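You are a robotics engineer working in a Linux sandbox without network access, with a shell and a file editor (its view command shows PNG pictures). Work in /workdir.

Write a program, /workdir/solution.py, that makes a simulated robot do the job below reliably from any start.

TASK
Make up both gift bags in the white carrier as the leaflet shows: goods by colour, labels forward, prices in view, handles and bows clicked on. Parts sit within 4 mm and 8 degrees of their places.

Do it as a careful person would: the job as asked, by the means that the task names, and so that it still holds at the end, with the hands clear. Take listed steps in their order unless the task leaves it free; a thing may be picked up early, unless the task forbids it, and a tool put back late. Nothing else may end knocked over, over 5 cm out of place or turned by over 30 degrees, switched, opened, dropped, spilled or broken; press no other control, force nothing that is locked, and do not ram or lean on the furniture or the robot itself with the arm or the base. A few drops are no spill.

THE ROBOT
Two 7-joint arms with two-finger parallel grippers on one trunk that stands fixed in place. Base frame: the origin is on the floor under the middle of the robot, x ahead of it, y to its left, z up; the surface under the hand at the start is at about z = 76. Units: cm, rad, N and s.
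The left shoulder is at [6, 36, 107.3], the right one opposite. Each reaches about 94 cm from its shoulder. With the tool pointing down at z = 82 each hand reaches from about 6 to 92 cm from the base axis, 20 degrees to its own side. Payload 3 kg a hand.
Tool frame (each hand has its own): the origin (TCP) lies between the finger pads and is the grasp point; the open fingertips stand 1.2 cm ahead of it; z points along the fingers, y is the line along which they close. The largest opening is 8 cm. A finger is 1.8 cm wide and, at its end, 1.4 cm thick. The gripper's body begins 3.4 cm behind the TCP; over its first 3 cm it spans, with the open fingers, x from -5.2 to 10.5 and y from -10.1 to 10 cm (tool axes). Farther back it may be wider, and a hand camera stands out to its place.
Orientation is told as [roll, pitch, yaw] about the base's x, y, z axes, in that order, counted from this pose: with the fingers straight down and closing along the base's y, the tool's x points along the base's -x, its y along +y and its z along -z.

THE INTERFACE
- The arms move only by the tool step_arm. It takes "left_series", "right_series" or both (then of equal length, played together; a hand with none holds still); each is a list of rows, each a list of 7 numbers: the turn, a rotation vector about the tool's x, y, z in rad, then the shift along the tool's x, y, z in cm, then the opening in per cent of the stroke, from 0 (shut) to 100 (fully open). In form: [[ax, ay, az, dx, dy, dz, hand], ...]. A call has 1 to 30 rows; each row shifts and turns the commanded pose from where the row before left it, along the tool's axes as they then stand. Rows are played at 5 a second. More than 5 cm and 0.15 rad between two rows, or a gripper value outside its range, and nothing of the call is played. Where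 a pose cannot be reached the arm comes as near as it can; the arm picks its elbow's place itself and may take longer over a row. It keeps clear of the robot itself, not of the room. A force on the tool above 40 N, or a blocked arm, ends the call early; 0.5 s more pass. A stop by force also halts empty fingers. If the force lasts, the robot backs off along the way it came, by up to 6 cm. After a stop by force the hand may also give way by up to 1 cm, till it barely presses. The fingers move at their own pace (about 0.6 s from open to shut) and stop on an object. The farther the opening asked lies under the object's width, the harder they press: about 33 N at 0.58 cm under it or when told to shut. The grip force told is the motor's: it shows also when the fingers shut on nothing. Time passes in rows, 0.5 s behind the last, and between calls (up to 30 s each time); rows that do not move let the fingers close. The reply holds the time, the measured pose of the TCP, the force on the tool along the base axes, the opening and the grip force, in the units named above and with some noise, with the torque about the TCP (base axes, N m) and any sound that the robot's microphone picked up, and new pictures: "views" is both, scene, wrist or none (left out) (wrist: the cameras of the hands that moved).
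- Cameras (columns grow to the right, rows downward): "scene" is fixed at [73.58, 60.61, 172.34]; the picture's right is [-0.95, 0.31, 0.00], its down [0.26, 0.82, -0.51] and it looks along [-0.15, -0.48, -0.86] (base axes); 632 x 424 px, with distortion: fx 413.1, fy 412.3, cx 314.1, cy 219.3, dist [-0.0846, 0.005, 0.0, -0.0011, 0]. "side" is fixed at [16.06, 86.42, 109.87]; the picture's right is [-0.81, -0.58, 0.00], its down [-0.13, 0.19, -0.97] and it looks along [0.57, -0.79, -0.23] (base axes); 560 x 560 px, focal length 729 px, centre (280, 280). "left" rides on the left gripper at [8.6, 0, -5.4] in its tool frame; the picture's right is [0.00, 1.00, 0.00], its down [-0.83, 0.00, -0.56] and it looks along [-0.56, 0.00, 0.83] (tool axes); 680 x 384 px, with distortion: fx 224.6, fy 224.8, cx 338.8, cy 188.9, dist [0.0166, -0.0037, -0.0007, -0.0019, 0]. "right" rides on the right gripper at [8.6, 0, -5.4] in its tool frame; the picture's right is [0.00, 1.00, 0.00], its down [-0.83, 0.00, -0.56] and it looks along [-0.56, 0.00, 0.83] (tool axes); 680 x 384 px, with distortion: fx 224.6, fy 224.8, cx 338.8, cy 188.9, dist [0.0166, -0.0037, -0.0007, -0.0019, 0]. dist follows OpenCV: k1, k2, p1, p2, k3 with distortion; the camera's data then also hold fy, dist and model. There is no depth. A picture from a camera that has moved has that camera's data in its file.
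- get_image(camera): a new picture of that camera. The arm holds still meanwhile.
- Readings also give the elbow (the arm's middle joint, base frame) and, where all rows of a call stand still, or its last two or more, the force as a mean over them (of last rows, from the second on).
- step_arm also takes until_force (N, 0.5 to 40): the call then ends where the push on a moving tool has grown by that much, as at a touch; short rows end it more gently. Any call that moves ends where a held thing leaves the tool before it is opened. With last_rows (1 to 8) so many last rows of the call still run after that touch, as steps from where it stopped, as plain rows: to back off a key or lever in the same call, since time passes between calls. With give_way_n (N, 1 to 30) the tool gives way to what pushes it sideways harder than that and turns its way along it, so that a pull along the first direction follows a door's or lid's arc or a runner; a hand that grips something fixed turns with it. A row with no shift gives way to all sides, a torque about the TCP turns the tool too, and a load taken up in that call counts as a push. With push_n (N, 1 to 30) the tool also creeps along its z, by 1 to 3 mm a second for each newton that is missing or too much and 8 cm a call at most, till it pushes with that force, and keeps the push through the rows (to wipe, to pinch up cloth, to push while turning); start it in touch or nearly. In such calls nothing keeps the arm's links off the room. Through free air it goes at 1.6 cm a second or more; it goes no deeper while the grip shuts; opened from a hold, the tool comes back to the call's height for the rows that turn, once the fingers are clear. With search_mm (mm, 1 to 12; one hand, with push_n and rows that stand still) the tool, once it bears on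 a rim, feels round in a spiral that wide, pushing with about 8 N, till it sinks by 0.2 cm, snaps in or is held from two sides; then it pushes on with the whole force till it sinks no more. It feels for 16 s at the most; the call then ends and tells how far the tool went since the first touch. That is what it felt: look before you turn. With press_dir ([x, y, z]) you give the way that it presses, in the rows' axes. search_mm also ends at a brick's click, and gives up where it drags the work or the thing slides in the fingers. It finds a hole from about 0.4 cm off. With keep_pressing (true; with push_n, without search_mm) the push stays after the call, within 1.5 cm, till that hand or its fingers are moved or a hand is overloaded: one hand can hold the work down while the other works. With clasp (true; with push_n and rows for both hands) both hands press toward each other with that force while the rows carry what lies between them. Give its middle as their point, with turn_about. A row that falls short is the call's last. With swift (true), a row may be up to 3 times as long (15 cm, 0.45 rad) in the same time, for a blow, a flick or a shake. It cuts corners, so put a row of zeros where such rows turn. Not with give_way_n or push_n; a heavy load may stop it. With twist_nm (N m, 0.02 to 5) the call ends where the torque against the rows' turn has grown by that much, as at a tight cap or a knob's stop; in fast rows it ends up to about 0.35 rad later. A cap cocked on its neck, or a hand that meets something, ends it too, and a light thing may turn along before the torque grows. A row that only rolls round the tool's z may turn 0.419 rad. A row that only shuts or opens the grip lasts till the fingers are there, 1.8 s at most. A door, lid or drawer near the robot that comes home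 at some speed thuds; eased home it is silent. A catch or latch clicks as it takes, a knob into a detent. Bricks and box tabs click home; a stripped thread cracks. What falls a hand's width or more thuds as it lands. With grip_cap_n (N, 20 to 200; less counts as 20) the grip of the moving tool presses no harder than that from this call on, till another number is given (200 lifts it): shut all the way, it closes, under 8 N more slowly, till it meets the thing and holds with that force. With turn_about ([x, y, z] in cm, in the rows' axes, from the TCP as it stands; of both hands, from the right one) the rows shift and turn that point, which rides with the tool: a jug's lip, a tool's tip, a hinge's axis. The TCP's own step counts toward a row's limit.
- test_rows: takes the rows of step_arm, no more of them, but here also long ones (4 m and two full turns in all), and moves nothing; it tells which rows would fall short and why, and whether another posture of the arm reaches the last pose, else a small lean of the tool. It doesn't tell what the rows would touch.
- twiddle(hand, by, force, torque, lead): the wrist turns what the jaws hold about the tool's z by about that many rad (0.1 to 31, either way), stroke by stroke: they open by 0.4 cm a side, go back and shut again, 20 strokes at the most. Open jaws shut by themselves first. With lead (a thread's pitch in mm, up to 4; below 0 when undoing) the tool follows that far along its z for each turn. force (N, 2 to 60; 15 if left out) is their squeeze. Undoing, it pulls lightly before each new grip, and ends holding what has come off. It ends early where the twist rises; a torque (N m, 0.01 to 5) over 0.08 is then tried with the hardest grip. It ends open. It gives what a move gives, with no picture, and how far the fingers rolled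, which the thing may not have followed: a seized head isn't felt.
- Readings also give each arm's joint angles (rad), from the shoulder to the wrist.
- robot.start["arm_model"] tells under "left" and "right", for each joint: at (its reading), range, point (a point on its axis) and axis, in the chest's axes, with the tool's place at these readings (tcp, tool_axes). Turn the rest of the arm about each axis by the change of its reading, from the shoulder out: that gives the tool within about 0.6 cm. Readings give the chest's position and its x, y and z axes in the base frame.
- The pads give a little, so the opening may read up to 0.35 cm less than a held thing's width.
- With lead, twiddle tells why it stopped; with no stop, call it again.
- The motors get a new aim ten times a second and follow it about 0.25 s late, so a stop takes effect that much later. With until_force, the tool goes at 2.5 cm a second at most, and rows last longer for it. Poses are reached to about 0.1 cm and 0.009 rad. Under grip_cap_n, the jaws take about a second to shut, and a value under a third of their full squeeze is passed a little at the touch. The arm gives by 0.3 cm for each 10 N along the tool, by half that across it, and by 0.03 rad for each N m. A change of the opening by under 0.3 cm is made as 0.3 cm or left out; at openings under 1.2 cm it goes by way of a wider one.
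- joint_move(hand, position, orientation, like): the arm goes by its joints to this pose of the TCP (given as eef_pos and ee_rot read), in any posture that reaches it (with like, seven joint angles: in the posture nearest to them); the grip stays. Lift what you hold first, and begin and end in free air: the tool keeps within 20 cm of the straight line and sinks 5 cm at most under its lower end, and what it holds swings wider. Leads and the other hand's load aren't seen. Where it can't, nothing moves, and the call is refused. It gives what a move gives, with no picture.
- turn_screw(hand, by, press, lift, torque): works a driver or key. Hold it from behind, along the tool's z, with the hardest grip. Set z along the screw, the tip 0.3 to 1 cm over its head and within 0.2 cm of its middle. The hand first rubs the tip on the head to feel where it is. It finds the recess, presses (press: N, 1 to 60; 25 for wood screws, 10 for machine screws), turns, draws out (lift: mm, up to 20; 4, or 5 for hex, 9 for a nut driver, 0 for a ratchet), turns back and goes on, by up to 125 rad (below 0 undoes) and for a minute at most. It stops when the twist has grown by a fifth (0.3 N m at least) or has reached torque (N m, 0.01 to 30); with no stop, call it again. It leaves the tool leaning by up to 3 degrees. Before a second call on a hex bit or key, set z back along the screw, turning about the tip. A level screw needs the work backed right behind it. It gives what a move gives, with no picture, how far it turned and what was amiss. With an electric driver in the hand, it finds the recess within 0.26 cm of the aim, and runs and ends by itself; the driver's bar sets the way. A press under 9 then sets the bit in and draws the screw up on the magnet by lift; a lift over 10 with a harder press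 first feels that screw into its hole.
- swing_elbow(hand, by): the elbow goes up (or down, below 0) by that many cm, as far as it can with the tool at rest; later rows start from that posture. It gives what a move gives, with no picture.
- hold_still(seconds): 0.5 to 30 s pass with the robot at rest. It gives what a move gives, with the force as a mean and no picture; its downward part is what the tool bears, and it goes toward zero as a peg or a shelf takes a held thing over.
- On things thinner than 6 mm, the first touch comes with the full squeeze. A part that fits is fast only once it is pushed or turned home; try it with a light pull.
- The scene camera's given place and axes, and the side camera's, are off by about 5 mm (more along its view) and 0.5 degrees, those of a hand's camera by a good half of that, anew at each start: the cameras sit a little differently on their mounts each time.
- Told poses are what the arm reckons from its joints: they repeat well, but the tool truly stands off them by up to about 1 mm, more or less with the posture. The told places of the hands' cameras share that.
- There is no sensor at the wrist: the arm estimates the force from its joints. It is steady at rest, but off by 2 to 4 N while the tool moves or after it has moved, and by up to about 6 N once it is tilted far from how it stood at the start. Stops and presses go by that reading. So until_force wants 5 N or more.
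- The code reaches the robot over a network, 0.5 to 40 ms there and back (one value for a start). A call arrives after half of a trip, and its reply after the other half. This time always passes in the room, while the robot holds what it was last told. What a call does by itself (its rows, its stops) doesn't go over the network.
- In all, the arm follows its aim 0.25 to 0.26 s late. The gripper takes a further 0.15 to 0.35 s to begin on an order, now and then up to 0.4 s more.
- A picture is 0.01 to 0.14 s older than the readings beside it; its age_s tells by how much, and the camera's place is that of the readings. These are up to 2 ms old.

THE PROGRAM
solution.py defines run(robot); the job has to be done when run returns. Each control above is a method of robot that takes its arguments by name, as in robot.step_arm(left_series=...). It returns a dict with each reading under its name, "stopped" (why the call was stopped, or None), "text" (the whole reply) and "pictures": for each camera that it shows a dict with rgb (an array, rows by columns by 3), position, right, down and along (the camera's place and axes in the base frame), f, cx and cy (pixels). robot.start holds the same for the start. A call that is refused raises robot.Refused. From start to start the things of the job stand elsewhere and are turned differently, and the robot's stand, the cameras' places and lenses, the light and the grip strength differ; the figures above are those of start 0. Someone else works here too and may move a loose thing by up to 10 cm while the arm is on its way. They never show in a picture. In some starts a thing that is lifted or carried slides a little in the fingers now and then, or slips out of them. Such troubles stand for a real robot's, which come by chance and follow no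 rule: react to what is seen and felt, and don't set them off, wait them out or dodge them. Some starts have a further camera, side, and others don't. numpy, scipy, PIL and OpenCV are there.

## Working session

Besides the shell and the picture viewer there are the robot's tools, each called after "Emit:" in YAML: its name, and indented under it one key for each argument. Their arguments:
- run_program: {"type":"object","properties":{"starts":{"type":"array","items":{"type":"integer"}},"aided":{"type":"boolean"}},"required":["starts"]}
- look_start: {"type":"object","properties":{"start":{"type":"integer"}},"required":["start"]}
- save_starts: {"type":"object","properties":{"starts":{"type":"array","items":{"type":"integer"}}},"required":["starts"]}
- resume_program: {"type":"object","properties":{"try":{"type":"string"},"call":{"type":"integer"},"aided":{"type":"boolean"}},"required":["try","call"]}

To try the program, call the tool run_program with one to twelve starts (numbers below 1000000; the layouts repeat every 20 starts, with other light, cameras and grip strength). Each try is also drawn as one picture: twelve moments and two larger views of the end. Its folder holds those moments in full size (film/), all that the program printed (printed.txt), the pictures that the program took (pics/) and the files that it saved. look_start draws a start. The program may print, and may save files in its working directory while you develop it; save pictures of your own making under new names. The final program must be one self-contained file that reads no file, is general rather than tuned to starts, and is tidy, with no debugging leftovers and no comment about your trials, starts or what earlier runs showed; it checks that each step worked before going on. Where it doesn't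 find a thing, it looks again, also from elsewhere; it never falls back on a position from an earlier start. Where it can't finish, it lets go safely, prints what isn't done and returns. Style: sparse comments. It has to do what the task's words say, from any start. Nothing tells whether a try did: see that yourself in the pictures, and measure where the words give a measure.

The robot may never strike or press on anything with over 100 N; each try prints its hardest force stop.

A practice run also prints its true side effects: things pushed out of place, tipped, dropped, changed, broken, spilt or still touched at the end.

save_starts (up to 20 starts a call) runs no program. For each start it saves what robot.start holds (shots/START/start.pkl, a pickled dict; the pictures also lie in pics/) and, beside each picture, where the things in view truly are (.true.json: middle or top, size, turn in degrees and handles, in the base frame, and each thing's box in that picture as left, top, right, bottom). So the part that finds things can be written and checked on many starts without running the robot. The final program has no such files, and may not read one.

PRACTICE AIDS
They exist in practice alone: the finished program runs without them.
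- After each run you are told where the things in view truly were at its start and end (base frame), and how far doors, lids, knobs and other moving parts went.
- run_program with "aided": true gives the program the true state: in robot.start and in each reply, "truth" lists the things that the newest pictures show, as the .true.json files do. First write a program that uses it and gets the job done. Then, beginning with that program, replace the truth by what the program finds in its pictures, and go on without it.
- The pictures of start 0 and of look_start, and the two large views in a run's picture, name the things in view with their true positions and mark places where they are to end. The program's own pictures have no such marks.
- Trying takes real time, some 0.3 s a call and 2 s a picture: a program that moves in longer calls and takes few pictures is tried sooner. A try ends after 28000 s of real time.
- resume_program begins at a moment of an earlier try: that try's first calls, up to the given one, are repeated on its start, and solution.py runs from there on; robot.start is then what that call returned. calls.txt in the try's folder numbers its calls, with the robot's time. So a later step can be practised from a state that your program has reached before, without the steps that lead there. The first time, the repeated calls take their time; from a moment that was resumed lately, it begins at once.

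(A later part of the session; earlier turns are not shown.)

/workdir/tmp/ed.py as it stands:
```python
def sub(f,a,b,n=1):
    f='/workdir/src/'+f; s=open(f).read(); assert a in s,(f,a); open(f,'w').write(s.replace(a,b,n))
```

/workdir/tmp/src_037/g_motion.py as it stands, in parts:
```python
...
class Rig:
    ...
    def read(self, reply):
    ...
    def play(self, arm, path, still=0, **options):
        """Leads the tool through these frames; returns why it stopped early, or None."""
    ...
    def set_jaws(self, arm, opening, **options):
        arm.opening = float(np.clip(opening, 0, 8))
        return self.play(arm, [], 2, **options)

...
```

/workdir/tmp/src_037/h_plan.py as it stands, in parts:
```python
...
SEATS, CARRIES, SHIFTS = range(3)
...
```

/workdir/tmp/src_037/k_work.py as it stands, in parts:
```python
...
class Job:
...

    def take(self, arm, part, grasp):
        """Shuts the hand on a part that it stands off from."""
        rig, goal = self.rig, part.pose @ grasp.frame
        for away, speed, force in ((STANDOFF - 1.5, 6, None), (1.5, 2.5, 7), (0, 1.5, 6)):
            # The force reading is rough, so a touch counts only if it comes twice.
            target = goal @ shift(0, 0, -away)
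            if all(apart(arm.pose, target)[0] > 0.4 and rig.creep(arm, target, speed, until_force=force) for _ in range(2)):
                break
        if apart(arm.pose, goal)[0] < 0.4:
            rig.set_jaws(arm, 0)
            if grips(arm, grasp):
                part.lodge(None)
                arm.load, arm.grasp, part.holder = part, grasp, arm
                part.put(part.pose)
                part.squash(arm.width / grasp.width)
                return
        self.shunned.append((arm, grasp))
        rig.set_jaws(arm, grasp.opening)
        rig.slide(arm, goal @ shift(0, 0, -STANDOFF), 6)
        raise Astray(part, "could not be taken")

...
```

```bash
cd /workdir && cat runs/039*/printed.txt | head -40; ls runs/039_start218 runs/037_start218; sed -n 415,440p runs/037_start218/calls.txt | cut -c1-200; ls tmp/*.py | head -100
```

```text
927.8 ask 6.00 w 6.05 g 1.7 78.01 None
928.9 ask 6.00 w 6.05 g 1.8 78.01 None
930.2 ask 6.00 w 6.05 g 1.6 80.93 None
    lifted [([59.2, -34.3, 80.9], 72.0, 67)]
    released [([59.1, -34.1, 78.0], 72.0, 67)]
938.1 ask 5.60 w 5.65 g 3.1 77.91 None
939.2 ask 5.60 w 5.65 g 3.7 77.91 None
940.5 ask 5.60 w 5.65 g 3.4 80.85 None
    lifted [([59.2, -34.1, 80.9], 74.0, 67)]
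    released [([59.2, -34.1, 78.0], 74.0, 67)]
948.6 ask 0.00 w 5.6 g 16.0 77.88 None
949.7 ask 0.00 w 4.79 g 15.7 77.91 None
951.0 ask 0.00 w 4.63 g 17.4 80.8 None
    lifted [([59.1, -34.3, 80.9], 76.0, 67)]
    released [([59.1, -34.3, 78.0], 76.0, 67)]
959.5 ask 0.00 w 4.48 g 30.3 77.91 None
960.5 ask 0.00 w 4.48 g 29.3 77.91 None
961.9 ask 0.00 w 4.48 g 29.4 80.68 None
    lifted [([59.0, -34.3, 80.9], 81.0, 65)]
    released [([59.4, -34.2, 78.1], 81.0, 80)]
runs/037_start218:
calls.txt
film
film.png
pics
printed.txt
solution.py

runs/039_start218:
calls.txt
film
film.png
pics
printed.txt
solution.py
415 892.0 s step_arm
416 892.0 s get_image
417 899.1 s step_arm
418 903.8 s step_arm
419 903.8 s get_image
420 910.6 s step_arm
421 911.3 s step_arm
422 911.3 s get_image
423 918.4 s step_arm
424 921.4 s step_arm
425 921.4 s get_image
426 922.5 s step_arm
427 924.4 s step_arm
428 926.1 s step_arm
429 928.4 s step_arm
430 929.9 s step_arm
431 935.5 s step_arm
432 936.4 s step_arm
433 937.7 s step_arm
434 939.9 s step_arm
435 941.2 s step_arm
436 942.9 s step_arm
437 945.1 s step_arm
438 945.1 s get_image
439 951.9 s step_arm
440 951.9 s get_image
tmp/b176.py
tmp/ba.py
tmp/bow1.py
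tmp/bow2.py
tmp/bowrel.py
tmp/bows.py
tmp/d1.py
tmp/d2.py
tmp/d3.py
tmp/d4.py
tmp/det.py
tmp/dims.py
tmp/drops.py
tmp/e.py
tmp/e8a.py
tmp/e8b.py
tmp/e8c.py
tmp/ed.py
tmp/edit11.py
tmp/ends.py
tmp/ends2.py
tmp/fake.py
tmp/hands.py
tmp/heights.py
tmp/hist.py
tmp/lab1.py
tmp/lab2.py
tmp/lib.py
tmp/map.py
tmp/mc.py
tmp/meas.py
tmp/mkprints.py
tmp/mkprints2.py
tmp/mont.py
tmp/p176.py
tmp/pics.py
tmp/pin.py
tmp/pin2.py
tmp/plan.py
tmp/pouf.py
tmp/r1.py
tmp/r2.py
tmp/r211.py
tmp/r5.py
tmp/routes.py
tmp/sc2.py
tmp/scores.py
tmp/show.py
tmp/slides.py
tmp/solution_027.py
tmp/solution_029.py
tmp/solution_035.py
tmp/solution_037.py
tmp/surv.py
tmp/t.py
tmp/t1.py
tmp/t10.py
tmp/t11.py
tmp/t12.py
tmp/t2.py
tmp/t3.py
tmp/t4.py
tmp/t5.py
tmp/t6.py
tmp/t7.py
tmp/t8.py
tmp/t9.py
tmp/tr.py
tmp/truth.py
tmp/vw.py
tmp/why.py
tmp/why2.py
```

```bash
cd /workdir && tail -32 runs/039_start218/solution.py; grep -n "SHIFTS" src/*.py | grep -v h_plan; grep -rn "\.width" src/[a-m]_*.py | cut -c1-170
```

```text
import numpy as np
from scipy.spatial.transform import Rotation
def run(robot):
    r = robot.start
    def go(d, w, n=1, say=True, **k):
        nonlocal r
        R = Rotation.from_euler("xyz", r["right_ee_rot"]).as_matrix() @ np.diag([-1., 1, -1])
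        r = robot.step_arm(right_series=[[0, 0, 0, *(R.T @ np.array(d, float) / n).tolist(), w / 0.08]] * n, **k)
        if say: print(r['time'], 'ask %.2f' % w, 'w', r['right_grip_width'], 'g', r['right_grasp_force'], r['right_eef_pos'][2], str(r['stopped'])[:50])
    def bow(tag):
        t = robot.get_image(camera='right')['truth']
        print('   ', tag, [(x['centre'], x['yaw'], x['tilt']) for x in t if x['name'] == 'purple clip bow'])
    for w, k in ((6.0, {}), (5.6, {}), (0, dict(grip_cap_n=20)), (0, dict(grip_cap_n=200))):
        go((0, 0, 0), w, 3, **k); go((0, 0, 0), w, 3)
        go((0, 0, 3), w, 4); bow('lifted')
        go((0, 0, -3), w, 6, False)
        go((0, 0, 0), 8, 2, False); go((0, 0, 3), 8, 5, False); bow('released'); go((0, 0, -3), 8, 6, False)
src/k_work.py:20:    least = 0.3 if grasp.use == SHIFTS else 0.45 * grasp.width - 0.03
src/g_motion.py:14:        self.aim = self.pose = self.joints = self.width = self.force = self.other = None
src/g_motion.py:24:        return [(fingers(round(self.width, 1)), self.pose), (PALM, self.pose)]
src/g_motion.py:122:    load, opening = arm.load and (arm.load.shape, arm.grip), max(arm.opening, arm.width)
src/g_motion.py:195:            arm.width, arm.force = reply[arm.name + "_grip_width"], np.array(reply[arm.name + "_ft_force"])
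src/g_motion.py:209:        other = None if alone else (arm.other.pose, arm.other.joints, arm.other.width)
src/h_plan.py:133:        tips, palm = (apply(fixed.frame, s.skin) for s in (fingers(round(fixed.width, 1)), PALM))
src/h_plan.py:136:                    min(fingers(round(w, 1)).clearance(T, tips) for w in (moving.opening, moving.width)) < 0.45 - 0.3 * slack:
src/k_work.py:20:    least = 0.3 if grasp.use == SHIFTS else 0.45 * grasp.width - 0.03
src/k_work.py:21:    return least < arm.width < grasp.width + 0.8
src/k_work.py:101:                part.squash(arm.width / grasp.width)
```

```bash
cd /workdir && python - <<'EOF'
exec(open('tmp/ed.py').read())
sub('g_motion.py', "self.aim = self.pose = self.joints = self.width = self.force = self.other = None", "self.aim = self.pose = self.joints = self.width = self.squeeze = self.force = self.other = None")
sub('g_motion.py', """            arm.width, arm.force = reply[arm.name + "_grip_width"], np.array(reply[arm.name + "_ft_force"])
""", """            arm.width, arm.squeeze = reply[arm.name + "_grip_width"], reply[arm.name + "_grasp_force"]
            arm.force = np.array(reply[arm.name + "_ft_force"])
""")
sub('k_work.py', "    return least < arm.width < grasp.width + 0.8\n", "    return least < arm.width < grasp.width + 0.8 and (arm.opening == 0 or arm.squeeze > 1)\n")
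sub('k_work.py', """    def take(self, arm, part, grasp):
""", """    def nip(self, arm, grasp):
        \"\"\"Closes the jaws on a bow's edges till they press lightly; squeezed hard, it would twist and jam on a finger.\"\"\"
        for opening in np.arange(grasp.width - 1, 3.4, -0.5):
            self.rig.set_jaws(arm, opening)
            self.rig.play(arm, [], 2)
            if arm.squeeze > 2.5:
                return

    def take(self, arm, part, grasp):
""")
sub('k_work.py', """            rig.set_jaws(arm, 0)
            if grips""", """            if part.kind == "bow" and grasp.use == SHIFTS:
                self.nip(arm, grasp)
            else:
                rig.set_jaws(arm, 0)
            if grips""")
EOF
cat runs/037_start219/printed.txt; cat tmp/pics.py; cat tmp/hands.py; cat tmp/lib.py; ls runs/037_start219/pics | tail -70 | tr '\n' ' '
```

```text
stopped in row 10 (right hand): the held thing left the tool; the commanded pose is now the measured one
the orange handle slipped out of the hand
the orange handle cannot be handled as it is
the orange handle cannot be handled as it is
the orange handle cannot be handled as it is
the orange handle cannot be handled as it is
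the orange handle cannot be handled as it is
the orange handle cannot be handled as it is
the orange handle cannot be handled as it is
the orange handle cannot be handled as it is
the orange handle cannot be handled as it is
the orange handle cannot be handled as it is
the orange handle cannot be handled as it is
the orange handle cannot be handled as it is
the orange handle cannot be handled as it is
the purple bow slipped out of the hand
Not done: orange handle onto orange tote, orange bow onto orange handle
import os,sys
exec(open('/workdir/tmp/mont.py').read())
# pics.py RUNDIR fromcall tocall [cols scale step]
d='/workdir/runs/'+sys.argv[1]+'/'; calls=[l.split() for l in open(d+'calls.txt')]
gi=[(int(c[0]),c[1]) for c in calls if c[3]=='get_image']
fs=sorted((f for f in os.listdir(d+'pics') if f.endswith('png') and not f.startswith('000')),key=lambda f:int(f.split('_')[0]))
a=sys.argv[4:]+[3,0.8,1][len(sys.argv)-4:]; ims=[]
for (g,t),f in list(zip(gi,fs)):
    if int(sys.argv[2])<=g<=int(sys.argv[3]):
        im=cv2.rotate(cv2.imread(d+'pics/'+f),cv2.ROTATE_180); cv2.putText(im,f'{g} {t}s {f}',(10,40),0,0.8,(0,255,0),2); ims.append(im)
ims=ims[::int(a[2])]; print(len(ims)); mont(ims,'/workdir/tmp/m.png',int(a[0]),float(a[1]))
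import os,json,sys,numpy as np
d='/workdir/runs/'+sys.argv[1]+'/'; calls=[l.split() for l in open(d+'calls.txt')]
gi=[(int(c[0]),c[1]) for c in calls if c[3]=='get_image']
fs=sorted((f for f in os.listdir(d+'pics') if f.endswith('png') and not f.startswith('000')),key=lambda f:int(f.split('_')[0]))
cam=np.eye(4); cam[:3,3]=(8.6,0,-5.4); cam[:3,:3]=np.array([[0,1,0],[-.83,0,-.56],[-.56,0,.83]]).T
for (g,t),f in zip(gi,fs):
    if int(sys.argv[2])<=g<=int(sys.argv[3]):
        j=json.load(open(d+'pics/'+f[:-3]+'json')); T=np.eye(4); T[:3,3]=j['position']; T[:3,:3]=np.array([j['right'],j['down'],j['along']]).T; T=T@np.linalg.inv(cam)
        print(g,t,f[:-4],T[:3,3].round(1),T[:3,2].round(2),T[:3,1].round(2))
import pickle,sys,time,glob,os
sys.path.insert(0,'/workdir/tmp')
from mont import mont
for _f in sorted(glob.glob('/workdir/src/[a-m]_*.py')): exec(compile(open(_f).read(),_f,'exec'))
np.set_printoptions(precision=2,suppress=True,linewidth=170)
def bright(a,g=0.7): return np.clip((a/255.)**g*255,0,255).astype(np.uint8)
def oldviews(S):
    out=[]
    for s in S:
        L=Lens(); sc=[(fingers(round(s['w'],1)),s['T'])]
        if 'poses' in s:
            o='left' if s['hand']=='right' else 'right'; sc+=[(fingers(round(s['widths'][o],1)),s['poses'][o]),(PALM,s['poses'][o])]
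        v=View(s['pic'],L,sc); L.fix=inv(v.told)@s['C']; L.white=np.float32({'left':(195,162,140),'right':(190,176,160)}[s['hand']]); v.tag=s['tag']; out.append(v)
    return out
def overlay(v,items,z=2,others=(),crop=True,size=None,text=''):
    im=cv2.resize(bright(v.raw[...,::-1]),None,fx=z,fy=z,interpolation=cv2.INTER_CUBIC); U=[]
    for k,(sh,T) in enumerate(items):
        P=outline(sh,T,v.pose[:3,3])[0]
        if len(P): P=P[v.shows(P,[b for j,b in enumerate(items) if j!=k]+list(others))]
        for u in (v.project(P)+.5)*z-.5: cv2.circle(im,(int(round(u[0]*8)),int(round(u[1]*8))),6,[(0,255,0),(255,255,0),(0,0,255)][min(k,1)],-1,cv2.LINE_AA,3)
        if k==0: U=v.project(apply(T,sh.corners))*z
    if crop:
        lo,hi=np.clip(U.min(0),0,v.size*z),np.clip(U.max(0),0,v.size*z); c=(lo+hi)/2; r=int(max((hi-lo).max()/2*1.15,40))
        im=cv2.getRectSubPix(im,(2*r,2*r),(float(c[0]),float(c[1])))
        im=cv2.resize(im,(size or 480,)*2,interpolation=cv2.INTER_AREA if 2*r>(size or 480) else cv2.INTER_CUBIC)
    if v.pose[2,1]>-0.05: im=cv2.rotate(im,cv2.ROTATE_180)
    if text: cv2.putText(im,text,(5,16),0,0.5,(0,0,0),3); cv2.putText(im,text,(5,16),0,0.5,(0,255,255),1)
    return im
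def rect(v,T,plane,lim,ppc=40,grid=1,label=''):
    ax,val=plane; u=np.arange(lim[0],lim[1],1/ppc); w=np.arange(lim[3],lim[2],-1/ppc); U,V=np.meshgrid(u,w)
    P=np.stack({'z':[U,V,0*U+val],'y':[U,0*U+val,V],'x':[0*U+val,U,V]}[ax],-1)
    px=v.project(apply(T,P)).astype(np.float32)
    o=bright(cv2.remap(v.raw,px[...,0],px[...,1],cv2.INTER_CUBIC))[...,::-1].copy()
    for a in np.arange(np.ceil(lim[0]),lim[1],grid):
        for b in np.arange(np.ceil(lim[2]),lim[3],grid):
            cv2.drawMarker(o,(int(round((a-lim[0])*ppc)),int(round((lim[3]-b)*ppc))),(0,255,0) if a and b else (255,255,0),cv2.MARKER_CROSS,5,1)
        cv2.putText(o,'%g'%a,(int((a-lim[0])*ppc)-5,12),0,0.4,(255,0,0),1)
    for b in np.arange(np.ceil(lim[2]),lim[3],grid): cv2.putText(o,'%g'%b,(0,int((lim[3]-b)*ppc)+4),0,0.4,(255,0,0),1)
    cv2.putText(o,label+' %s=%g'%plane,(25,30),0,0.55,(0,0,0),2)
    return o
def p6(T): return np.r_[T[:3,3],Rotation.from_matrix(T[:3,:3]).as_euler('xyz',degrees=True)]
from truth import things as _things
NAMES={'gift tote':'tote','rose pouf':'pouf','shower gel':'gel','body mist':'mist','tote handle':'handle','clip bow':'bow','price flag':'flag','bag carrier':'carrier','bag leaflet':'leaflet'}
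def from_truth(ts):
    out=[]
    for t in ts:
        k=[v for n,v in NAMES.items() if n in t['name']]
        if not k: continue
        k=k[0]; c={'purple':'purple','violet':'purple','orange':'orange','citrus':'orange'}.get(t['name'].split()[0])
        if k=='leaflet': continue
        T=upright(*t['centre'],t['yaw'])@turn(EX,t['tilt'] if k!='flag' else -t['tilt'])@shift(0,0,-t['size'][2]/2)
        out.append(Thing(k,c,T))
    return out
OFFS={0:(0,0),1:(0,0),2:(5,5),3:(5,5),4:(0,0),5:(-5,-5),6:(0,10),7:(5,0),8:(5,5),9:(0,0),10:(5,0),11:(0,5),12:(5,5),13:(0,5),14:(5,-10),15:(-5,5),16:(5,-10),17:(0,-5),18:(0,-10),19:(-5,10)}
def load(run):
    run=glob.glob('/workdir/runs/%03d_*'%run)[0] if isinstance(run,int) else run
    V=[]; lenses={}
    for k,s in enumerate(pickle.load(open(run+'/log.pkl','rb'))):
        h=s['hand']; o='left' if h=='right' else 'right'
        if h not in lenses: lenses[h]=Lens(); lenses[h].fix,lenses[h].white=s['lens']
        sc=[(fingers(round(s['widths'][h],1)),s['poses'][h]),(fingers(round(s['widths'][o],1)),s['poses'][o]),(PALM,s['poses'][o])]
        v=View(dict(s['pic'],rgb=cv2.imdecode(s['png'],1)),lenses[h],sc); v.tag,v.id,v.hand,v.log=s['tag'],k,h,s; del s['png']
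        v.things=[Thing(*t) for t in s['things'] if t[0] in SHAPES]; V.append(v)
    return V
def upr(v,txt=True):
    a=bright(v.raw[...,::-1]).copy()
    if v.pose[2,1]>-0.05: a=cv2.rotate(a,cv2.ROTATE_180)
    if txt: cv2.putText(a,f"{v.id} {v.hand[0]} {v.tag}",(10,20),0,0.7,(0,255,0),2)
    return a
def get(v,name): return [t for t in v.things if t.name==name][0]
def truths(V):
    seen={}
    for v in V:
        for t in v.log['truth'] or []: seen[t['name'],tuple(t['centre'])]=t
    return list(seen.values())
def rig_at(V,k):
    """a Rig (no robot) as it stood at view k"""
    s=V[k].log; rig=Rig.__new__(Rig); rig.robot=None; rig.overview=V[:16]; rig.things=V[k].things
    rig.left,rig.right=rig.arms=[Arm(h) for h in HANDS]; rig.left.other,rig.right.other=rig.right,rig.left
    for a in rig.arms:
        a.aim=a.pose=s['poses'][a.name]; a.joints=s['joints'][a.name]; a.width=a.opening=s['widths'][a.name]; a.lens=[v for v in V if v.hand==a.name][0].lens
    survey_table(rig)
    return rig
def hold(rig,arm,part): arm.load,part.holder=part,arm; part.put(part.pose)
def sheet(ims,cols,f='/workdir/tmp/o.png'):
    h=max(i.shape[0] for i in ims); w=max(i.shape[1] for i in ims); rows=-(-len(ims)//cols); S=np.zeros((rows*h,cols*w,3),np.uint8)
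    for k,i in enumerate(ims): S[k//cols*h:k//cols*h+i.shape[0],k%cols*w:k%cols*w+i.shape[1]]=i
    cv2.imwrite(f,S)
780_right.json 780_right.png 782_right.json 782_right.png 784_right.json 784_right.png 787_left.json 787_left.png 789_left.json 789_left.png 791_left.json 791_left.png 793_left.json 793_left.png 795_left.json 795_left.png 797_left.json 797_left.png 799_left.json 799_left.png 801_left.json 801_left.png 804_right.json 804_right.png 806_right.json 806_right.png 808_right.json 808_right.png 810_right.json 810_right.png 812_right.json 812_right.png 814_right.json 814_right.png 817_right.json 817_right.png 820_right.json 820_right.png 823_right.json 823_right.png 825_right.json 825_right.png 828_right.json 828_right.png 830_right.json 830_right.png 833_right.json 833_right.png 842_right.json 842_right.png 844_left.json 844_left.png 847_left.json 847_left.png 851_left.json 851_left.png 852_right.json 852_right.png 862_left.json 862_left.png 864_right.json 864_right.png 867_right.json 867_right.png 870_right.json 870_right.png 881_left.json 881_left.png 882_right.json 882_right.png 
```

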